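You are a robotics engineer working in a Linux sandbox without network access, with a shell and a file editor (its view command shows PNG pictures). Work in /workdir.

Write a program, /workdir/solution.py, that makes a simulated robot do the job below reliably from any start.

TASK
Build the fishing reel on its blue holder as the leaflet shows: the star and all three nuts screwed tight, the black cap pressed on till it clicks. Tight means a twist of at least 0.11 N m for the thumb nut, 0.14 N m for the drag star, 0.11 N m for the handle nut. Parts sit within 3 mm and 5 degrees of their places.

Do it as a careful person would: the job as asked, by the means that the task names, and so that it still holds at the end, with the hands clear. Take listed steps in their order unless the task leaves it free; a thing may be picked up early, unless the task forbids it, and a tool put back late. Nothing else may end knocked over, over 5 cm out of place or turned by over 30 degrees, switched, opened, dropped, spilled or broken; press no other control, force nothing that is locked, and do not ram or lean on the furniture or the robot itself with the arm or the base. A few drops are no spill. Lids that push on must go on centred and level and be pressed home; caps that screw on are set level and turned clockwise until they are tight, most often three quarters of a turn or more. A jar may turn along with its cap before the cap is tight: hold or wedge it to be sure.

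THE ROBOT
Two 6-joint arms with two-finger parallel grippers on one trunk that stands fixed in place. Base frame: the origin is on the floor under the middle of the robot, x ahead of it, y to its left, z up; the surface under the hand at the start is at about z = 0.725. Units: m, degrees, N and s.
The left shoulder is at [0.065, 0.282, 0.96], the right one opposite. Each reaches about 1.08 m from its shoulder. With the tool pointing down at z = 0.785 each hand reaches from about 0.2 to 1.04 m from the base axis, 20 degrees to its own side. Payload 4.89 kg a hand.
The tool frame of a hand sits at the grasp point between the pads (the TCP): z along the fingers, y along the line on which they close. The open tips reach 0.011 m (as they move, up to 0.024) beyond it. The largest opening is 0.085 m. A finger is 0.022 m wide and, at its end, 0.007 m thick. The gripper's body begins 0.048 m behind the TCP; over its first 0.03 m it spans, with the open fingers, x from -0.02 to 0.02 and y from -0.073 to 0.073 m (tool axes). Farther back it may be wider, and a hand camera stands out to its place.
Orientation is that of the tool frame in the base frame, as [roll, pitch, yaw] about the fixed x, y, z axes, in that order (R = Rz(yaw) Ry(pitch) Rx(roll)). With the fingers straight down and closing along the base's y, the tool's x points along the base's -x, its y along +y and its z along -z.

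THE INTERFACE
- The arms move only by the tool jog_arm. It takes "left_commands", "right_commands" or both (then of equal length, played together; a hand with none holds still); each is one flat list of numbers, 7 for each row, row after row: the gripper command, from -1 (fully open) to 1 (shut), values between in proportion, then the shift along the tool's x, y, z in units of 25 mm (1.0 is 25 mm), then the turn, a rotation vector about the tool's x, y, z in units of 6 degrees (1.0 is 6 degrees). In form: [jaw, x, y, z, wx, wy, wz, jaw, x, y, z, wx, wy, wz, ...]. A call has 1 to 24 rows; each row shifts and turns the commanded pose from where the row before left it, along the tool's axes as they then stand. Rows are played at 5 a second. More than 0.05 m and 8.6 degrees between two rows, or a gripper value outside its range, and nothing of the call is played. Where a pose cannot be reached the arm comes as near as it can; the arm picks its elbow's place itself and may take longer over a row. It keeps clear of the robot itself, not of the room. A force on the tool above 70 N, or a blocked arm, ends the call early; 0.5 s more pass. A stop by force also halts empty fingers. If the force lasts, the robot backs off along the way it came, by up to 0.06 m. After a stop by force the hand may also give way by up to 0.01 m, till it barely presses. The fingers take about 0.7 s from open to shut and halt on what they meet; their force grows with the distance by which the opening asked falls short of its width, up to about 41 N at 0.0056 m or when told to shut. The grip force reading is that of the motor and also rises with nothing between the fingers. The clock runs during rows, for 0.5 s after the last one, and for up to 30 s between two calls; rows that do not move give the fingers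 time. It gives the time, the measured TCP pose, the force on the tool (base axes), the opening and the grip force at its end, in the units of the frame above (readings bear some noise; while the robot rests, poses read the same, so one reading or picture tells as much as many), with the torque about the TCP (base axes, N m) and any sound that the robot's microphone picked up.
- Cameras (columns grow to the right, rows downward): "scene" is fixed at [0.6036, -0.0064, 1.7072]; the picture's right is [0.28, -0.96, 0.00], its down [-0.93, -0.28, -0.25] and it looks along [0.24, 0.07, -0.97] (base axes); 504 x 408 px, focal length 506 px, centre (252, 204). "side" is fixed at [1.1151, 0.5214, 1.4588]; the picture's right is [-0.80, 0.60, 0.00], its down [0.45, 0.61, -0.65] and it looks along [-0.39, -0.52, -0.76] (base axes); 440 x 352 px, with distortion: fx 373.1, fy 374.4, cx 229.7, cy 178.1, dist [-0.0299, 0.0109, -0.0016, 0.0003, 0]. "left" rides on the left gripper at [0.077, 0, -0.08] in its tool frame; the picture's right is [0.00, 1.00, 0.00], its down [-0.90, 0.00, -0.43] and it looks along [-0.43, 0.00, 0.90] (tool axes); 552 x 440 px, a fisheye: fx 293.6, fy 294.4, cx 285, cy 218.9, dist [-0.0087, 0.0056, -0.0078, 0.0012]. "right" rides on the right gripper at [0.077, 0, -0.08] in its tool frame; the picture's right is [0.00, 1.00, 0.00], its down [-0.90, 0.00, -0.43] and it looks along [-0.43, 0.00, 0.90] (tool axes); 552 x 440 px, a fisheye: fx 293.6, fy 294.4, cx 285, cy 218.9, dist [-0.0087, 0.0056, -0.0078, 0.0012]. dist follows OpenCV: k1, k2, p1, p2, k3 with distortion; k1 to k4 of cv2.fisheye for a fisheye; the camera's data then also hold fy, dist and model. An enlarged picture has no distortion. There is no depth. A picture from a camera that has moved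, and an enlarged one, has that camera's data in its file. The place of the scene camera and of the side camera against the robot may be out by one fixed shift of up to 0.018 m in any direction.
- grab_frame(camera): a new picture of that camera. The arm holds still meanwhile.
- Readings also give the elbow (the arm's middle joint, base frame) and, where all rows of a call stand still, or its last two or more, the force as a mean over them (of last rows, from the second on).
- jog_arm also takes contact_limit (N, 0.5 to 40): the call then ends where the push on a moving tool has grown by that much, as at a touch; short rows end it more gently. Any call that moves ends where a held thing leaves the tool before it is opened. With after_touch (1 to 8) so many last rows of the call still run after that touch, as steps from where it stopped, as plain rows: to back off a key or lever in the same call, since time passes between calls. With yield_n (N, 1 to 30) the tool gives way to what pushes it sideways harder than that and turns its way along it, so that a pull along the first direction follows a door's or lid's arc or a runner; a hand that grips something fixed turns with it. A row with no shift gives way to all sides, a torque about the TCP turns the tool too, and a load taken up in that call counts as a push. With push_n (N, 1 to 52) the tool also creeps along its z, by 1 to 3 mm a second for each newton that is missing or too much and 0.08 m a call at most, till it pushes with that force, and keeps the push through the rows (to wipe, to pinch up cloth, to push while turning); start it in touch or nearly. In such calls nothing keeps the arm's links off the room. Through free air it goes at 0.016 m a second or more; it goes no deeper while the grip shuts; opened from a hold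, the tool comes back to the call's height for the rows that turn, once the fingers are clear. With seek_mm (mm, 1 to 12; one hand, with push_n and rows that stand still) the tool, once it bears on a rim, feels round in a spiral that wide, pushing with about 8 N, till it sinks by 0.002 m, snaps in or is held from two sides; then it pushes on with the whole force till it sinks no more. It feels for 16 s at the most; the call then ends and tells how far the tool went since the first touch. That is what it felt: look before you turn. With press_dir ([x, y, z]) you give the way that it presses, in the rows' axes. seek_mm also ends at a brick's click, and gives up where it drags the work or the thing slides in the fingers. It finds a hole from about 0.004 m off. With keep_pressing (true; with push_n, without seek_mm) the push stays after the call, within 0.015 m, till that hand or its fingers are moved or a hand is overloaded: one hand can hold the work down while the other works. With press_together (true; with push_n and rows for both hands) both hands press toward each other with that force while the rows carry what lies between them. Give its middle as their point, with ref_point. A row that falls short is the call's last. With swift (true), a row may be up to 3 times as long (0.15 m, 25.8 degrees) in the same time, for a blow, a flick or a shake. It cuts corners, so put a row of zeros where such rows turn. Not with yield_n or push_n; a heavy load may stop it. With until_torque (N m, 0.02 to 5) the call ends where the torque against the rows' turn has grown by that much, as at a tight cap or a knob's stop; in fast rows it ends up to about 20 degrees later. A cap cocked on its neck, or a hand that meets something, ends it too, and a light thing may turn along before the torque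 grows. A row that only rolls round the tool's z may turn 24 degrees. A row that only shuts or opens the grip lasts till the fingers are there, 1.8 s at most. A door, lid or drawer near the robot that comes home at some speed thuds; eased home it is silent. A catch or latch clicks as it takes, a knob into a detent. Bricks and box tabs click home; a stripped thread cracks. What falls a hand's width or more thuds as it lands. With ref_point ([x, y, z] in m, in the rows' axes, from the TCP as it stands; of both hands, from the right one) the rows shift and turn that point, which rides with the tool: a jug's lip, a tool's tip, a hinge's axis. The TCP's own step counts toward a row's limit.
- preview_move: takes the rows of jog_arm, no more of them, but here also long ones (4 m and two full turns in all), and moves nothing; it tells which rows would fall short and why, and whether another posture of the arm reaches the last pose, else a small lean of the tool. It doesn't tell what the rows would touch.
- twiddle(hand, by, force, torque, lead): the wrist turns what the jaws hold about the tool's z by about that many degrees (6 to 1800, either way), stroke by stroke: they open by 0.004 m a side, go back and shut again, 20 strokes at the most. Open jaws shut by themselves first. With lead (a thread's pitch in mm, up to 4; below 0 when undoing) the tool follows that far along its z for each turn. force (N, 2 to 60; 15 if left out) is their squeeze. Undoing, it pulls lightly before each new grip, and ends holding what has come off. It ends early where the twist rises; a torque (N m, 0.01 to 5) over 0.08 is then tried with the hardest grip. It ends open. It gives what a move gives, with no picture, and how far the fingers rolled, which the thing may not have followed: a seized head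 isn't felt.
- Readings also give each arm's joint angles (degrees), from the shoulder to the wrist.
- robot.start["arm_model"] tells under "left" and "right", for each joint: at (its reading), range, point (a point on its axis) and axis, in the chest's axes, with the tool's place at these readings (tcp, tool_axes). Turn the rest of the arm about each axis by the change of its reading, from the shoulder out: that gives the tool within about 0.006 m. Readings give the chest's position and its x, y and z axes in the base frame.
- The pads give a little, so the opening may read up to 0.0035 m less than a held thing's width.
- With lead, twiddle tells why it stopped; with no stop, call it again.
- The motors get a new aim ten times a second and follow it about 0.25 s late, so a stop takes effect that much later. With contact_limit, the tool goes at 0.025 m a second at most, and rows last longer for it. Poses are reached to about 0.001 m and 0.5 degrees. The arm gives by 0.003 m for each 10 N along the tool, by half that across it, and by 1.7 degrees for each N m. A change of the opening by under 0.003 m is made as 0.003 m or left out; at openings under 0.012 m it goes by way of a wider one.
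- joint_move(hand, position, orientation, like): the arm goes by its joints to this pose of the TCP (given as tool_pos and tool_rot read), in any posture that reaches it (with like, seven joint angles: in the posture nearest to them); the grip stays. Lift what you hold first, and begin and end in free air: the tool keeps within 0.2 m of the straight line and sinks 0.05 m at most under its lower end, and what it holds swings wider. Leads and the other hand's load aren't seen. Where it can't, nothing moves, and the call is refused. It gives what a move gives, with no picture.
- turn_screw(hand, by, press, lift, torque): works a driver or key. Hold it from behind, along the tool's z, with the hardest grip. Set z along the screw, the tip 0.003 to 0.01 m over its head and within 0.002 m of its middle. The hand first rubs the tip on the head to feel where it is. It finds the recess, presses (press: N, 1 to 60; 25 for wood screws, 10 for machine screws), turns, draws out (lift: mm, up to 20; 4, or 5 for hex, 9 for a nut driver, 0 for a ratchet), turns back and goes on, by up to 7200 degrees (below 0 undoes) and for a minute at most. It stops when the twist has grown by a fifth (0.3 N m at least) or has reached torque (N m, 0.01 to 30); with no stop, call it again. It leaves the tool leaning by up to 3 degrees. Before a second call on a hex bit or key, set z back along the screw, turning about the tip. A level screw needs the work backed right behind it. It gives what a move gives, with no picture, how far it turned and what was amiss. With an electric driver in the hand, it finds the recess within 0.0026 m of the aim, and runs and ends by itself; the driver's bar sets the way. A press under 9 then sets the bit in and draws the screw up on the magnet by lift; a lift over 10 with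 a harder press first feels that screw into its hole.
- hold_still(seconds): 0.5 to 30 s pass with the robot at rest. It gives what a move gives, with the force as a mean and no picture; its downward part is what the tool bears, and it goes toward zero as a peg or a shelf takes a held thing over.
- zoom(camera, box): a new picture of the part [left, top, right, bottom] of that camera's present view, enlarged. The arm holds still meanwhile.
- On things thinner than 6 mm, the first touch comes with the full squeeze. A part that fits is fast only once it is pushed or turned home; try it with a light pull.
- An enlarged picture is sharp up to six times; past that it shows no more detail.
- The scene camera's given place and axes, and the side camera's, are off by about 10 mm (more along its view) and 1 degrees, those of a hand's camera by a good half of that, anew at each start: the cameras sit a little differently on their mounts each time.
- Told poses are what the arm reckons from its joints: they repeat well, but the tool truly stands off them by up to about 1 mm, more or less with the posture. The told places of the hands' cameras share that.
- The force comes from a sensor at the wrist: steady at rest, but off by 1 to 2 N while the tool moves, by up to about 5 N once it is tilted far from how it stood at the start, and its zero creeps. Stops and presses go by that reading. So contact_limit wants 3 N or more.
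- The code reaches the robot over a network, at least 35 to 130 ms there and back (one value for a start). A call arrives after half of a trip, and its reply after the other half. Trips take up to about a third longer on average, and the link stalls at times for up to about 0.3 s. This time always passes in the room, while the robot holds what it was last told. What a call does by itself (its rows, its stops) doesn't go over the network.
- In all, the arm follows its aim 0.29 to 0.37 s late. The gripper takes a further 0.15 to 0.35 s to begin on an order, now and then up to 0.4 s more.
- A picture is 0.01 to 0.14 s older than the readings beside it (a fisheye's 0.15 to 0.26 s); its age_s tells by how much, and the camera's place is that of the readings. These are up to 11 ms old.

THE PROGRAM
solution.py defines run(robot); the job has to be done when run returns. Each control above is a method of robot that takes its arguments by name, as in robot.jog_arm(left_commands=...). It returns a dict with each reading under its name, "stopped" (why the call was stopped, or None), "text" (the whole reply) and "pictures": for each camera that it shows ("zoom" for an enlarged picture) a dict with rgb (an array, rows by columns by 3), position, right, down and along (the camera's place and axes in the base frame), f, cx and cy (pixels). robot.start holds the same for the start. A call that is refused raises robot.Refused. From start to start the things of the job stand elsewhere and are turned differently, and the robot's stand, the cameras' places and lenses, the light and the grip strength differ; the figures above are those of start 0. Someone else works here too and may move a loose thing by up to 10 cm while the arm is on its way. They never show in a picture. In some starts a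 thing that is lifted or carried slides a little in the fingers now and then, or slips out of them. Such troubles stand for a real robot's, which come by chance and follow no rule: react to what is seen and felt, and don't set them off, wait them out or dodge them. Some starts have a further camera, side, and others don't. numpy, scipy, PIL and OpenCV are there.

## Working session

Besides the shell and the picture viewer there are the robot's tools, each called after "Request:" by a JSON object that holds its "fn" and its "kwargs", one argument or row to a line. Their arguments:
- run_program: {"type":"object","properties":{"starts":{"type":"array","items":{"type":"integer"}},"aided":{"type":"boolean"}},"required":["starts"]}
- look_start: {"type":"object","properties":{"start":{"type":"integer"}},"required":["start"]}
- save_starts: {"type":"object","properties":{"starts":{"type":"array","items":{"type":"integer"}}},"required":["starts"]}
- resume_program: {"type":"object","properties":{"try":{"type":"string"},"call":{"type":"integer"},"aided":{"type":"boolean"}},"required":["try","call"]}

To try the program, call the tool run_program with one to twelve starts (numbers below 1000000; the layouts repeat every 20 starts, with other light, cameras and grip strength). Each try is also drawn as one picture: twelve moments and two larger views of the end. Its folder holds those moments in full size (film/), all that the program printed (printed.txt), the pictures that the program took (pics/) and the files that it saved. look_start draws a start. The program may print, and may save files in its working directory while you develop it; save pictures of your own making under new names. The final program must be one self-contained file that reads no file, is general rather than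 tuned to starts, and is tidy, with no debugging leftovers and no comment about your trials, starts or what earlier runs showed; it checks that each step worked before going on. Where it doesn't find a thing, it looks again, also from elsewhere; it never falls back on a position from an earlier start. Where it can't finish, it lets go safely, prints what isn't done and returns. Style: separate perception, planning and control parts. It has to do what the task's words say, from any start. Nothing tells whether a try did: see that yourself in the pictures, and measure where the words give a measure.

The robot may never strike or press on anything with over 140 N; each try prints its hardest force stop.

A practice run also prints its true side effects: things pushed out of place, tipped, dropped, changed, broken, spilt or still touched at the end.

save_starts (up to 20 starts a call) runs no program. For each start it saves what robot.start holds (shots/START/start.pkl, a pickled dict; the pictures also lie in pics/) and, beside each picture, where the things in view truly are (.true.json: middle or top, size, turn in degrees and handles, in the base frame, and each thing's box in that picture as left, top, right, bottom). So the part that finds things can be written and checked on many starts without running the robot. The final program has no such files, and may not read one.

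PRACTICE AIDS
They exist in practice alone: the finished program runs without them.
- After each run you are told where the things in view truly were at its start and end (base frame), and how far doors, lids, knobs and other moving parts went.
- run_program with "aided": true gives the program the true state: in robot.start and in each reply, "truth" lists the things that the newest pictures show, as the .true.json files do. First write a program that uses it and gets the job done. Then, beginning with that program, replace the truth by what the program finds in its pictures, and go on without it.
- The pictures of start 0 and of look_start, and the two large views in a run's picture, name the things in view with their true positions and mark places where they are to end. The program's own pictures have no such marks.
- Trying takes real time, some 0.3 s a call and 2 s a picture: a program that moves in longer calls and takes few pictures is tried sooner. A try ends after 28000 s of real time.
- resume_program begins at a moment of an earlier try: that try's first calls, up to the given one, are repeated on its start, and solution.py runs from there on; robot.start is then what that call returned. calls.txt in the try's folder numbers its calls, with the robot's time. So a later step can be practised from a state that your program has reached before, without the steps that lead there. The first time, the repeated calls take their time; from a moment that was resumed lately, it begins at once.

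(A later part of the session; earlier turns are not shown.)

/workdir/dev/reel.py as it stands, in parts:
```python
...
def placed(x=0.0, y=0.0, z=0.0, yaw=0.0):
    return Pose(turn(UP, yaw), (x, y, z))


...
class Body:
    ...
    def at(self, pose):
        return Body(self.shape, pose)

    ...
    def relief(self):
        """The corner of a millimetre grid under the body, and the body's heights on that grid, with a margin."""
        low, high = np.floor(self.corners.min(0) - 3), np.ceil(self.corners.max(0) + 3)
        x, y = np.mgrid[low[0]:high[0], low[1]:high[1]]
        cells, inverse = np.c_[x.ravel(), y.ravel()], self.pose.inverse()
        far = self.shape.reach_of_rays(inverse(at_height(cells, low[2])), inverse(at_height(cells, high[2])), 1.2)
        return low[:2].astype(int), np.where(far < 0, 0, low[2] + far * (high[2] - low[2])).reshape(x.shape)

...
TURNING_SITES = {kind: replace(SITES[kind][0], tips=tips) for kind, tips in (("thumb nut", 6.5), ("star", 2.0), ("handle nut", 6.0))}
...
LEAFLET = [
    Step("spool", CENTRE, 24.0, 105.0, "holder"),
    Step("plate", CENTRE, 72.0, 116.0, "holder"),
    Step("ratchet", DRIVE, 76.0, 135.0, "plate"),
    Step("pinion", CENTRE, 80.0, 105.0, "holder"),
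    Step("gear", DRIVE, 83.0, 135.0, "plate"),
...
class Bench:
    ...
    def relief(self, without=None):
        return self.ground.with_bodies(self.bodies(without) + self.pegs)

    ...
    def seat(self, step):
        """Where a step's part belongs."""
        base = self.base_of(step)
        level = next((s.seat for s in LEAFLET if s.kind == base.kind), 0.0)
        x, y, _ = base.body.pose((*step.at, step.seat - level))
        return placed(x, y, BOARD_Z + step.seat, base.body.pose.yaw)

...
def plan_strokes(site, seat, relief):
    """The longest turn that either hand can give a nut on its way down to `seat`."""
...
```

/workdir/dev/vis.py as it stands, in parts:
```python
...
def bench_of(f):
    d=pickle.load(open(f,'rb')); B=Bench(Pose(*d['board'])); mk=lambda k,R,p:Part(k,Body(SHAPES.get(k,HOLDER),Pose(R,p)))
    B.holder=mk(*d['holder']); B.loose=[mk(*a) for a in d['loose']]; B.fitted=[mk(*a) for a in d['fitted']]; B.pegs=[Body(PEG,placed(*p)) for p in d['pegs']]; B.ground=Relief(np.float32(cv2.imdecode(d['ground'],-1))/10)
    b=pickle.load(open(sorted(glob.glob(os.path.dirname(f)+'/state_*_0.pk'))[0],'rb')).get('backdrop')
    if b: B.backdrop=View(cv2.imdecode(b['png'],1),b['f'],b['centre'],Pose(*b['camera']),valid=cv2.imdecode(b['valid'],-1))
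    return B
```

```bash
cd /workdir/dev; python3 - <<'E'
from vis import *
for d in sorted(glob.glob('../runs/023_start*')):
    for f in sorted(glob.glob(d+'/state_*_1[2356].pk')+glob.glob(d+'/state_end.pk')):
        B=bench_of(f); n=len(B.fitted)-1; st=LEAFLET[n]
        if st.twist:
            part=B.fitted[-1]; z=part.body.pose.p[2]; part.body=part.body.at(placed(*B.seat(st).p))
            s=plan_strokes(TURNING_SITES[st.kind],B.seat(st),B.relief(part))
            print(d[-3:],n,s.side,s.lean,s.span,f'z-seat {z-B.seat(st).p[2]:.1f} holder {B.holder.body.pose.p[2]-737:.1f}',end=' | ')
    print()
E
```

```text
101 11 left 0 320.0 z-seat 0.3 holder -1.4 | 101 12 left 3 225.0 z-seat -0.1 holder -1.4 | 101 14 right 0 320.0 z-seat -1.0 holder -1.9 | 
103 11 right 0 320.0 z-seat -1.2 holder -2.8 | 103 12 right 0 320.0 z-seat -1.3 holder -2.5 | 103 14 right 0 315.0 z-seat -1.1 holder -2.8 | 103 16 right 0 315.0 z-seat -0.0 holder -2.5 | 
106 11 left 0 320.0 z-seat -1.1 holder -2.4 | 106 12 left 0 320.0 z-seat -1.1 holder -2.3 | 106 14 right 0 320.0 z-seat -1.5 holder -2.8 | 
108 11 left 0 320.0 z-seat -0.6 holder -2.0 | 108 12 right 0 320.0 z-seat -0.4 holder -1.6 | 108 14 right 0 320.0 z-seat -0.6 holder -1.4 | 108 16 right 0 320.0 z-seat 0.9 holder -1.3 | 
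110 11 left 0 320.0 z-seat 0.2 holder -1.2 | 110 12 left 3 230.0 z-seat -0.0 holder -1.5 | 110 14 right 0 320.0 z-seat -0.7 holder -1.5 | 110 16 right 0 320.0 z-seat 0.7 holder -1.8 | 
112 11 left 0 320.0 z-seat -0.7 holder -2.0 | 112 12 left 0 320.0 z-seat -1.1 holder -1.8 | 112 14 right 0 320.0 z-seat -0.3 holder -1.0 | 112 16 right 0 320.0 z-seat 1.5 holder -1.2 | 
113 11 left 21 220.0 z-seat 1.6 holder -0.7 | 113 12 left 0 315.0 z-seat 0.4 holder -1.0 | 113 14 left 0 320.0 z-seat 0.2 holder -0.7 | 
114 11 left 0 320.0 z-seat 0.1 holder -1.3 | 114 12 left 12 95.0 z-seat 0.7 holder -1.8 | 
115 11 right 0 320.0 z-seat -0.1 holder -1.7 | 115 12 right 0 320.0 z-seat -0.5 holder -1.6 | 115 14 right 0 320.0 z-seat -0.1 holder -1.3 | 115 16 right 0 320.0 z-seat 1.4 holder -1.5 | 
116 11 right 0 320.0 z-seat -1.2 holder -2.8 | 116 12 right 18 115.0 z-seat -1.6 holder -2.9 | 
```

```bash
cd /workdir; ls; wc -l src/*.py
```

```text
dev
pics
runs
shots
solution.py
src
src_bak_ctx4
src_bak_ctx5
src_bak_ctx6
src_bak_ctx9
start0
tmp
    94 src/00_head.py
   206 src/10_solids.py
    97 src/20_shapes.py
   108 src/25_steps.py
   175 src/30_fit.py
    33 src/35_track.py
    72 src/37_anyhow.py
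   159 src/40_survey.py
   137 src/45_bench.py
   424 src/50_plan.py
   235 src/60_control.py
   430 src/70_job.py
  2170 total
# NOTES (dev)
Leaflet order: 1 frame (already on holder) 2 spool 3 drive plate (shaft toward -y, studs at +-x) 4 ratchet (drive shaft)+pinion (centre shaft)
5 main gear 6 carbon 7 steel 8 carbon 9 steel washer 10 sleeve 11 cover 12 two thumb nuts 13 black cap (click) 14 star (screw) 15 crank 16 blue nut.
Leaflet 'from above': crank drawn along y (same dir as centre->drive shaft).
Truth lists do not include the blue nut or the holder. Board top z=0.737, table 0.725. Board offset varies in 0.05 steps, never turned.
Fixed on pegs: plate, gear, ratchet, washers, star. Others are scattered (may be on table or tilted over the board edge), or on their own peg.
```

```bash
cd /workdir; cat src/00_head.py src/25_steps.py src/60_control.py
```

```text
"""Builds the fishing reel on its holder, in the order of the leaflet.

Lengths are millimetres, forces newtons and angles degrees; only the classes
Hand and Overhead deal in the robot's units.  The file runs from geometry and
the shapes of the parts through perception, planning and control to the job.
"""
import re
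from contextlib import suppress
from dataclasses import dataclass, field, replace
from functools import cached_property, lru_cache
from itertools import islice, product, takewhile

import cv2
import numpy as np
from scipy.optimize import least_squares, linprog
from scipy.spatial import ConvexHull
from scipy.spatial.transform import Rotation

# ----------------------------------------------------------------------------
# Geometry
# ----------------------------------------------------------------------------

UP = np.array([0.0, 0.0, 1.0])


class Trouble(Exception):
    """A step did not work."""


def turn(axis, degrees):
    """Rotation matrix about an axis."""
    axis = np.asarray(axis, float)
    return Rotation.from_rotvec(axis / np.linalg.norm(axis) * np.radians(degrees)).as_matrix()


def wrap(degrees, period=360.0):
    return (degrees + period / 2) % period - period / 2


def unit(v):
    return v / np.maximum(np.linalg.norm(v, axis=-1, keepdims=True), 1e-12)


class Pose:
    """A rigid placement: the columns of R are its axes, p is its origin."""

    def __init__(self, R=None, p=(0.0, 0.0, 0.0)):
        self.R = np.eye(3) if R is None else np.array(R, float)
        self.p = np.array(p, float)

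    def __matmul__(self, other):
        return Pose(self.R @ other.R, self.R @ other.p + self.p)

    def __call__(self, points):
        return np.asarray(points, float) @ self.R.T + self.p

    def inverse(self):
        return Pose(self.R.T, -self.R.T @ self.p)

    def shifted(self, by):
        return Pose(self.R, self.p + np.asarray(by, float))

    def raised(self, by):
        return self.shifted((0.0, 0.0, by))

    def swung(self, centre, degrees, axis=UP):
        """This pose turned about a line through a point."""
        R = turn(axis, degrees)
        return Pose(R @ self.R, R @ (self.p - centre) + centre)

    def toward(self, other, share):
        step = Rotation.from_matrix(self.R.T @ other.R).as_rotvec()
        return Pose(self.R @ Rotation.from_rotvec(share * step).as_matrix(), self.p + share * (other.p - self.p))

    @property
    def yaw(self):
        return np.degrees(np.arctan2(self.R[1, 0], self.R[0, 0]))

    @property
    def tilt(self):
        return np.degrees(np.arccos(np.clip(self.R[2, 2], -1, 1)))


def placed(x=0.0, y=0.0, z=0.0, yaw=0.0):
    return Pose(turn(UP, yaw), (x, y, z))


def tool_axes(heading, lean):
    """Fingers down and leaning by `lean` toward `heading`; the camera is on the other side."""
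    return turn(UP, 180.0 + heading) @ turn((0, 1, 0), lean) @ turn((1, 0, 0), 180.0)


def angle_between(a, b):
    return np.degrees(Rotation.from_matrix(a.R.T @ b.R).magnitude())


@dataclass(frozen=True)
class Site:
    """Where a part is held: across a wall from `low` to `top`, at any heading or at the given ones.

    Coming from above, the finger tips go down to the height `tips`.
    """
    width: float
    low: float
    top: float
    tips: float = 0.0
    at: tuple = CENTRE
    headings: tuple = tuple(range(-180, 180, 5))
    cost: float = 0.0
    frame: Pose = Pose()


SITES = {
    "spool": [Site(55.0, 0.0, 46.0, 30.0)],
    "plate": [Site(9.5, 14.0, 61.0, 36.0, DRIVE)],
    "ratchet": [Site(25.6, 0.0, 7.0, -2.5)],
    "pinion": [Site(12.8, 0.0, 15.0, 2.5)],
    "gear": [Site(33.6, 0.0, 10.0)],
    "carbon washer": [Site(30.0, 0.0, 1.8, -5.0)],
    "steel washer": [Site(30.0, 0.0, 1.8, -5.0)],
    "sleeve": [Site(16.0, 0.0, 20.5, 5.0)],
    "cover": [Site(18.0, 30.0, 41.0, 31.8)],
    "thumb nut": [Site(15.8, 0.0, 13.0, 2.5)],
    "cap": [Site(24.0, 0.0, 13.5, 6.0)],
    "star": [Site(50.0, 0.0, 8.6, headings=tuple(range(-180, 180, 60)))],
    "crank": [Site(18.0, 0.0, 8.0, 0.8, headings=(*range(-100, -79, 5), *range(80, 101, 5)))]
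             + [Site(18.0, 6.5, 24.4, 10.0, (0.0, y), cost=1.0) for y in (-42.0, 42.0)],
    "handle nut": [Site(16.0, 0.0, 13.7, 2.5)],
}
TURNING_SITES = {kind: replace(SITES[kind][0], tips=tips) for kind, tips in (("thumb nut", 6.5), ("star", 2.0), ("handle nut", 6.0))}
# Further sites for a part that has fallen over: the body of the cover, the faces of the plate, and the ends of a round part.
SPARE_SITES = {
    "cover": [Site(80.0, 0.0, 30.0, headings=(45, 90, 135, 225, 270, 315), cost=1.0)],
    "plate": [Site(4.0, 16.0, 40.0, headings=(0, 180), cost=1.0, frame=placed(z=2.0, yaw=yaw) @ Pose(turn((1, 0, 0), -90)))
              for yaw in range(-135, 136, 45)],
    **{kind: [Site(SHAPES[kind].height, -7.0, 7.0, headings=(0, 180), cost=1.0, frame=SIDEWAYS.raised(SHAPES[kind].height / 2))]
       for kind in ("spool", "ratchet", "pinion", "gear", "sleeve", "thumb nut", "cap", "handle nut")},
}

# The turn about its axis after which a part looks the same; the others are round.
PERIODS = {"plate": 360.0, "cover": 360.0, "crank": 180.0, "star": 60.0}
# The parts that are the same either way up.
REVERSIBLE = {"ratchet", "pinion", "gear", "carbon washer", "steel washer", "sleeve", "thumb nut", "star"}


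@dataclass(frozen=True)
class Step:
    """One part of the leaflet: its place on the holder, and the part whose shaft takes it.

    `entry` is the height of its foot where the close fit begins.  A part with a `twist` (N m) is
    screwed at least that tight and one with a `push` (N) is pressed on; until then it rests `proud` of its seat.
    """
    kind: str
    at: tuple
    seat: float
    entry: float
    onto: str
    proud: float = 0.0
    twist: float = 0.0
    push: float = 0.0

    @property
    def drop(self):
        """How far the part may slide down its shaft by itself."""
        return min(10.0, self.entry - self.seat - 5.0)


LEAFLET = [
    Step("spool", CENTRE, 24.0, 105.0, "holder"),
    Step("plate", CENTRE, 72.0, 116.0, "holder"),
    Step("ratchet", DRIVE, 76.0, 135.0, "plate"),
    Step("pinion", CENTRE, 80.0, 105.0, "holder"),
    Step("gear", DRIVE, 83.0, 135.0, "plate"),
    Step("carbon washer", DRIVE, 93.0, 135.0, "plate"),
    Step("steel washer", DRIVE, 94.8, 135.0, "plate"),
    Step("carbon washer", DRIVE, 96.6, 135.0, "plate"),
    Step("steel washer", DRIVE, 98.4, 135.0, "plate"),
    Step("sleeve", DRIVE, 100.2, 135.0, "plate"),
    Step("cover", CENTRE, 76.0, 95.0, "plate"),
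    Step("thumb nut", STUDS[0], 106.0, 116.0, "holder", 5.0, twist=0.11),
    Step("thumb nut", STUDS[1], 106.0, 116.0, "holder", 5.0, twist=0.11),
    Step("cap", CENTRE, 106.0, 117.0, "cover", 2.0, push=55.0),
    Step("star", DRIVE, 122.0, 135.0, "plate", 4.5, twist=0.14),
    Step("crank", DRIVE, 131.7, 151.0, "plate"),
    Step("handle nut", DRIVE, 140.3, 151.0, "plate", 5.0, twist=0.11),
]

# How high the board's pegs hold some of the parts.
PERCHES = {"plate": 10.0, "ratchet": 5.0, "gear": 5.0, "carbon washer": 8.0, "steel washer": 8.0, "star": 4.0}

# Logarithms of red over green, of blue over green and of green, each against the board's wood.
PAINTS = {
    "wood": (0.0, 0.0, 0.0), "table": (-0.35, 0.21, 0.0), "grey": (-0.15, 0.35, -0.1), "black": (-0.15, 0.35, -1.0),
    "brass": (0.05, -0.45, -0.3), "gleam": (-0.17, -0.08, 0.45), "braid": (-0.35, -0.9, 0.0), "red": (0.8, 0.35, -1.3),
    "blue": (-0.7, 1.0, -0.9),
}
STEEL, DARK, BRASS = {"grey": 1.0, "black": 0.6}, {"black": 1.0, "grey": 0.6}, {"brass": 1.0, "gleam": 1.0, "braid": 0.6}
COLOURS = {
    "spool": {**BRASS, "braid": 1.0}, "plate": {**STEEL, "brass": 0.6}, "ratchet": DARK, "pinion": BRASS, "gear": BRASS,
    "carbon washer": DARK, "steel washer": STEEL, "sleeve": STEEL, "cover": {"red": 1.0}, "thumb nut": STEEL, "cap": DARK,
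    "star": BRASS, "crank": {"grey": 1.0, "black": 1.0}, "handle nut": {"blue": 1.0, "black": 0.3},
}


# ----------------------------------------------------------------------------
# Control
# ----------------------------------------------------------------------------

GIVE = 0.45          # how far the arm gives for each newton
SNUG = 0.08          # the twist (N m) that tells of a nut meeting its seat


class Lost(Trouble):
    """A part is not where it was thought to be."""


def picture_axes(picture):
    u, _, vt = np.linalg.svd(np.array([picture["right"], picture["down"], picture["along"]]).T)
    return u @ vt


def view_of(picture, camera, hand=()):
    return View(picture["rgb"], picture["f"], (picture["cx"], picture["cy"]), camera, hand)


def enlarge(robot, camera, pixels, size):
    """An enlarged picture of the square around some pixels."""
    middle = (pixels.min(0) + pixels.max(0)) / 2
    half = min(max(np.ptp(pixels, axis=0).max() / 2, size[0] / 12), min(size) / 2)
    middle = np.clip(middle, half, np.subtract(size, half))
    return robot.zoom(camera=camera, box=[int(v) for v in (*(middle - half), *(middle + half))])["pictures"]["zoom"]


class Hand:
    """One arm with its gripper and its camera.  `aim` is the pose that the arm was last sent to."""

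    def __init__(self, robot, side):
        self.robot, self.side = robot, side
        self.lens = robot.start["pictures"][side]
        self.mount = CAMERA_MOUNT
        self.asked = self.ajar = 85.0
        self.held = None
        self.clicks = 0
        self.read(robot.start)
        self.aim, self.still = self.pose, True

    def read(self, reply):
        def value(name):
            return np.array(reply[f"{self.side}_{name}"])
        self.pose = Pose(Rotation.from_euler("xyz", value("tool_rot"), degrees=True).as_matrix(), 1e3 * value("tool_pos"))
        self.force, self.torque = value("wrist_force"), value("wrist_torque")
        self.opening, self.squeeze = 1e3 * float(value("width")), float(value("finger_force"))
        self.clicks += bool(re.search(r"heard:.*(click|snap)", reply["text"]))

    def jog(self, poses, about, **options):
        rows, point = [], np.zeros(3) if about is None else about
        for a, b in zip([self.aim, *poses], poses):
            step = a.inverse() @ b
            rows += [1 - 2 * self.asked / 85, *(step(point) - point) / 25,
                     *Rotation.from_matrix(step.R).as_rotvec(degrees=True) / 6]
        if about is not None:
            options["ref_point"] = (about / 1e3).tolist()
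        try:
            reply = self.robot.jog_arm(**{f"{self.side}_commands": [float(v) for v in rows]}, **options)
        except self.robot.Refused as refusal:
            raise Trouble(f"a move was refused: {refusal}") from refusal
        self.read(reply)
        self.still = np.abs(rows[-6:]).max() < 1e-3 and not reply["stopped"]
        return reply["stopped"]

    def play(self, poses, about=None, **options):
        """Moves through poses, one a row; tells whether a limit among the options ended that early."""
        for first in range(0, len(poses), 24):
            stopped = self.jog(poses[first:first + 24], about, **options)
            self.aim = poses[first:first + 24][-1]
            astray = (np.linalg.norm(self.pose.p - self.aim.p) > 10 + GIVE * np.linalg.norm(self.force)
                      or angle_between(self.pose, self.aim) > 4)
            if stopped or astray:
                self.aim = self.pose
            self.check_hold()
            if stopped and "asked" in stopped:
                return True
            if stopped or astray:
                raise Trouble(f"the {self.side} arm did not get there: {stopped or 'out of reach'}")
        return False

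    def holds(self):
        return self.squeeze > 12 and abs(self.opening - self.held) < 4

    def check_hold(self):
        if self.held is not None and not self.holds():
            self.jog([self.aim] * 3, None)
            if self.opening < 2.5:
                self.held = None
                raise Lost("nothing is between the fingers")
            if not self.holds():
                self.held = self.opening
                raise Trouble("the part has shifted in the fingers")

    def rest(self):
        if not self.still:
            self.play([self.aim])

    def move(self, goal, step=45.0, **options):
        return self.play(line(self.side, self.aim, goal, step), **options)

    def travel(self, goal, skin, relief):
        self.aim = self.pose
        self.play(route(self.side, self.aim, goal, skin, relief, self.held is not None))

    def settle(self, goal):
        """Comes down on a pose in free air, and corrects the aim by the mean of the readings on the way."""
        self.rest()
        for count, above in enumerate((6.0, 3.0, 0.0), 1):
            self.aim = self.aim.toward(self.pose, 1 / count)
            self.play(line(self.side, self.aim, goal.raised(above), 30.0) + [goal.raised(above)])

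    def lower(self, z, limit):
        """Goes straight down to a height; tells whether it met something on the way."""
        return self.move(self.aim.raised(z - self.aim.p[2]), 5.0, contact_limit=limit)

    def feel_round(self, centre, force):
        """Bears down lightly and rubs round in a growing spiral; tells whether the tool sank."""
        start, height = self.aim.raised(-GIVE * force), self.pose.p[2]
        radii = 0.7 * np.sqrt(np.arange(1, 17))
        poses = [start.swung(centre, 0.9 * r * np.sin(1.9 * i)).shifted((r * np.cos(4.8 * r), r * np.sin(4.8 * r), 0.0))
                 for i, r in enumerate(radii)]
        for first in range(0, len(poses), 4):
            self.play(poses[first:first + 4])
            sank = self.pose.p[2] < height - 1.5
            if sank:
                break
        self.relax()
        return sank

    def relax(self):
        """Stops bearing down."""
        self.play([self.aim.raised(self.pose.p[2] - self.aim.p[2])] * 2)

    def swing(self, centre, degrees, pace, **options):
        """Turns anticlockwise about an upright line by `pace` a row at most; tells whether a limit ended that."""
        start, upright = self.aim, self.aim.tilt > 179
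        count = int(abs(degrees) / (pace if upright else min(pace, 8.0))) + 1
        angles = degrees * np.arange(1, count + 1) / count
        if upright:
            return self.play([start @ placed(yaw=-angle) for angle in angles], **options)
        return self.play([start.swung(centre, angle) for angle in angles], start.inverse()(centre), **options)

    def twist(self):
        """The mean anticlockwise torque on the hand at rest."""
        readings = []
        for _ in range(3):
            self.play([self.aim])
            readings.append(self.torque[2])
        return np.mean(readings)

    def stroke(self, centre, span, pace, limit, snug):
        """Turns what is held clockwise, slowly once it is snug; tells whether the torque has reached a limit."""
        while span > 5:
            start = self.aim
            if not snug:
                snug = self.swing(centre, -span, pace, until_torque=SNUG)
            elif self.swing(centre, -min(span, 58.0), 2.5, until_torque=round(max(0.05, limit - self.torque[2]), 3)):
                return True
            else:
                snug = False
            span -= (start.yaw - self.aim.yaw + 10) % 360 - 10
        return False

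    def press(self, force):
        """Pushes down in steps until something clicks or the force is reached."""
        zero, clicks, start = self.force[2], self.clicks, self.aim
        for _ in range(8):
            missing = force - (self.force[2] - zero)
            if self.clicks > clicks or missing < 4:
                break
            self.move(self.aim.raised(-GIVE * min(missing, 12.0)), 3.0)
        self.move(start.raised(3.0), 8.0)

    def grip(self, opening):
        self.held, self.asked = None, min(opening, 85.0)
        self.play([self.aim])

    def open(self, opening=None):
        """Opens the fingers, as wide as before unless told otherwise."""
        self.ajar = opening or self.ajar
        self.grip(self.ajar)

    def shut_on(self, width):
        self.grip(0.0)
        self.held = width
        self.check_hold()

    def skin(self):
        return hand_skin(round(max(self.opening, self.asked)), round(self.opening))

    def look(self, points, margin):
        """An enlarged view of some points."""
        self.rest()
        local = (self.pose @ self.mount).inverse()(points + margin * FACES[:, None][::3])
        angles = np.arccos(unit(local)[..., 2:]) * unit(local[..., :2])
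        pixels = (self.lens["cx"], self.lens["cy"]) + self.lens["f"] * angles.reshape(-1, 2)
        picture = enlarge(self.robot, self.side, pixels, self.lens["rgb"].shape[1::-1])
        tool = Pose(picture_axes(picture) @ CAMERA_MOUNT.R.T, self.pose.p)
        return view_of(picture, tool @ self.mount, [fingers_in_view(tool, self.opening)])


class Overhead:
    """The fixed camera above the table."""
    SHARPNESS = 2.1      # pixels to the millimetre in a scan

    def __init__(self, robot):
        self.robot = robot
        picture = robot.start["pictures"]["scene"]
        self.camera = Pose(picture_axes(picture), 1e3 * np.array(picture["position"]))

    def glance(self):
        return view_of(self.robot.grab_frame(camera="scene")["pictures"]["scene"], self.camera)

    def scan(self, low, high):
        """A sharp view straight down on the table between two corners, put together from enlarged ones."""
        whole, down = self.glance(), Pose([[0, 1, 0], [1, 0, 0], [0, 0, -1]], self.camera.p)
        canvas = np.zeros((*np.int32(self.SHARPNESS * (high - low)), 3), np.uint8)
        scan = View(canvas, self.SHARPNESS * (down.p[2] - BOARD_Z), self.SHARPNESS * (down.p[:2] - low)[::-1], down)
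        rough, _ = whole.laid_on(scan)
        size, side = whole.valid.shape[::-1], whole.valid.shape[1] // 4
        wanted, valid = scan.laid_on(whole)[1], np.zeros(canvas.shape[:2], bool)
        while wanted.any():
            top = np.argmax(wanted.any(1))
            left = np.argmax(wanted[top:top + side - 6].any(0))
            wanted[top:top + side - 6, left:left + side - 6] = False
            tile = enlarge(self.robot, "scene", np.array([(left, top), (left + side, top + side)]) - 3, size)
            rgb, inside = view_of(tile, self.camera).laid_on(scan)
            if inside.any():
                canvas[inside] = np.clip(rgb[inside] * (rough[inside].mean(0) / rgb[inside].mean(0)), 0, 255)
                valid |= inside
        return View(canvas, scan.f, scan.centre, down, valid=np.uint8(valid))
```

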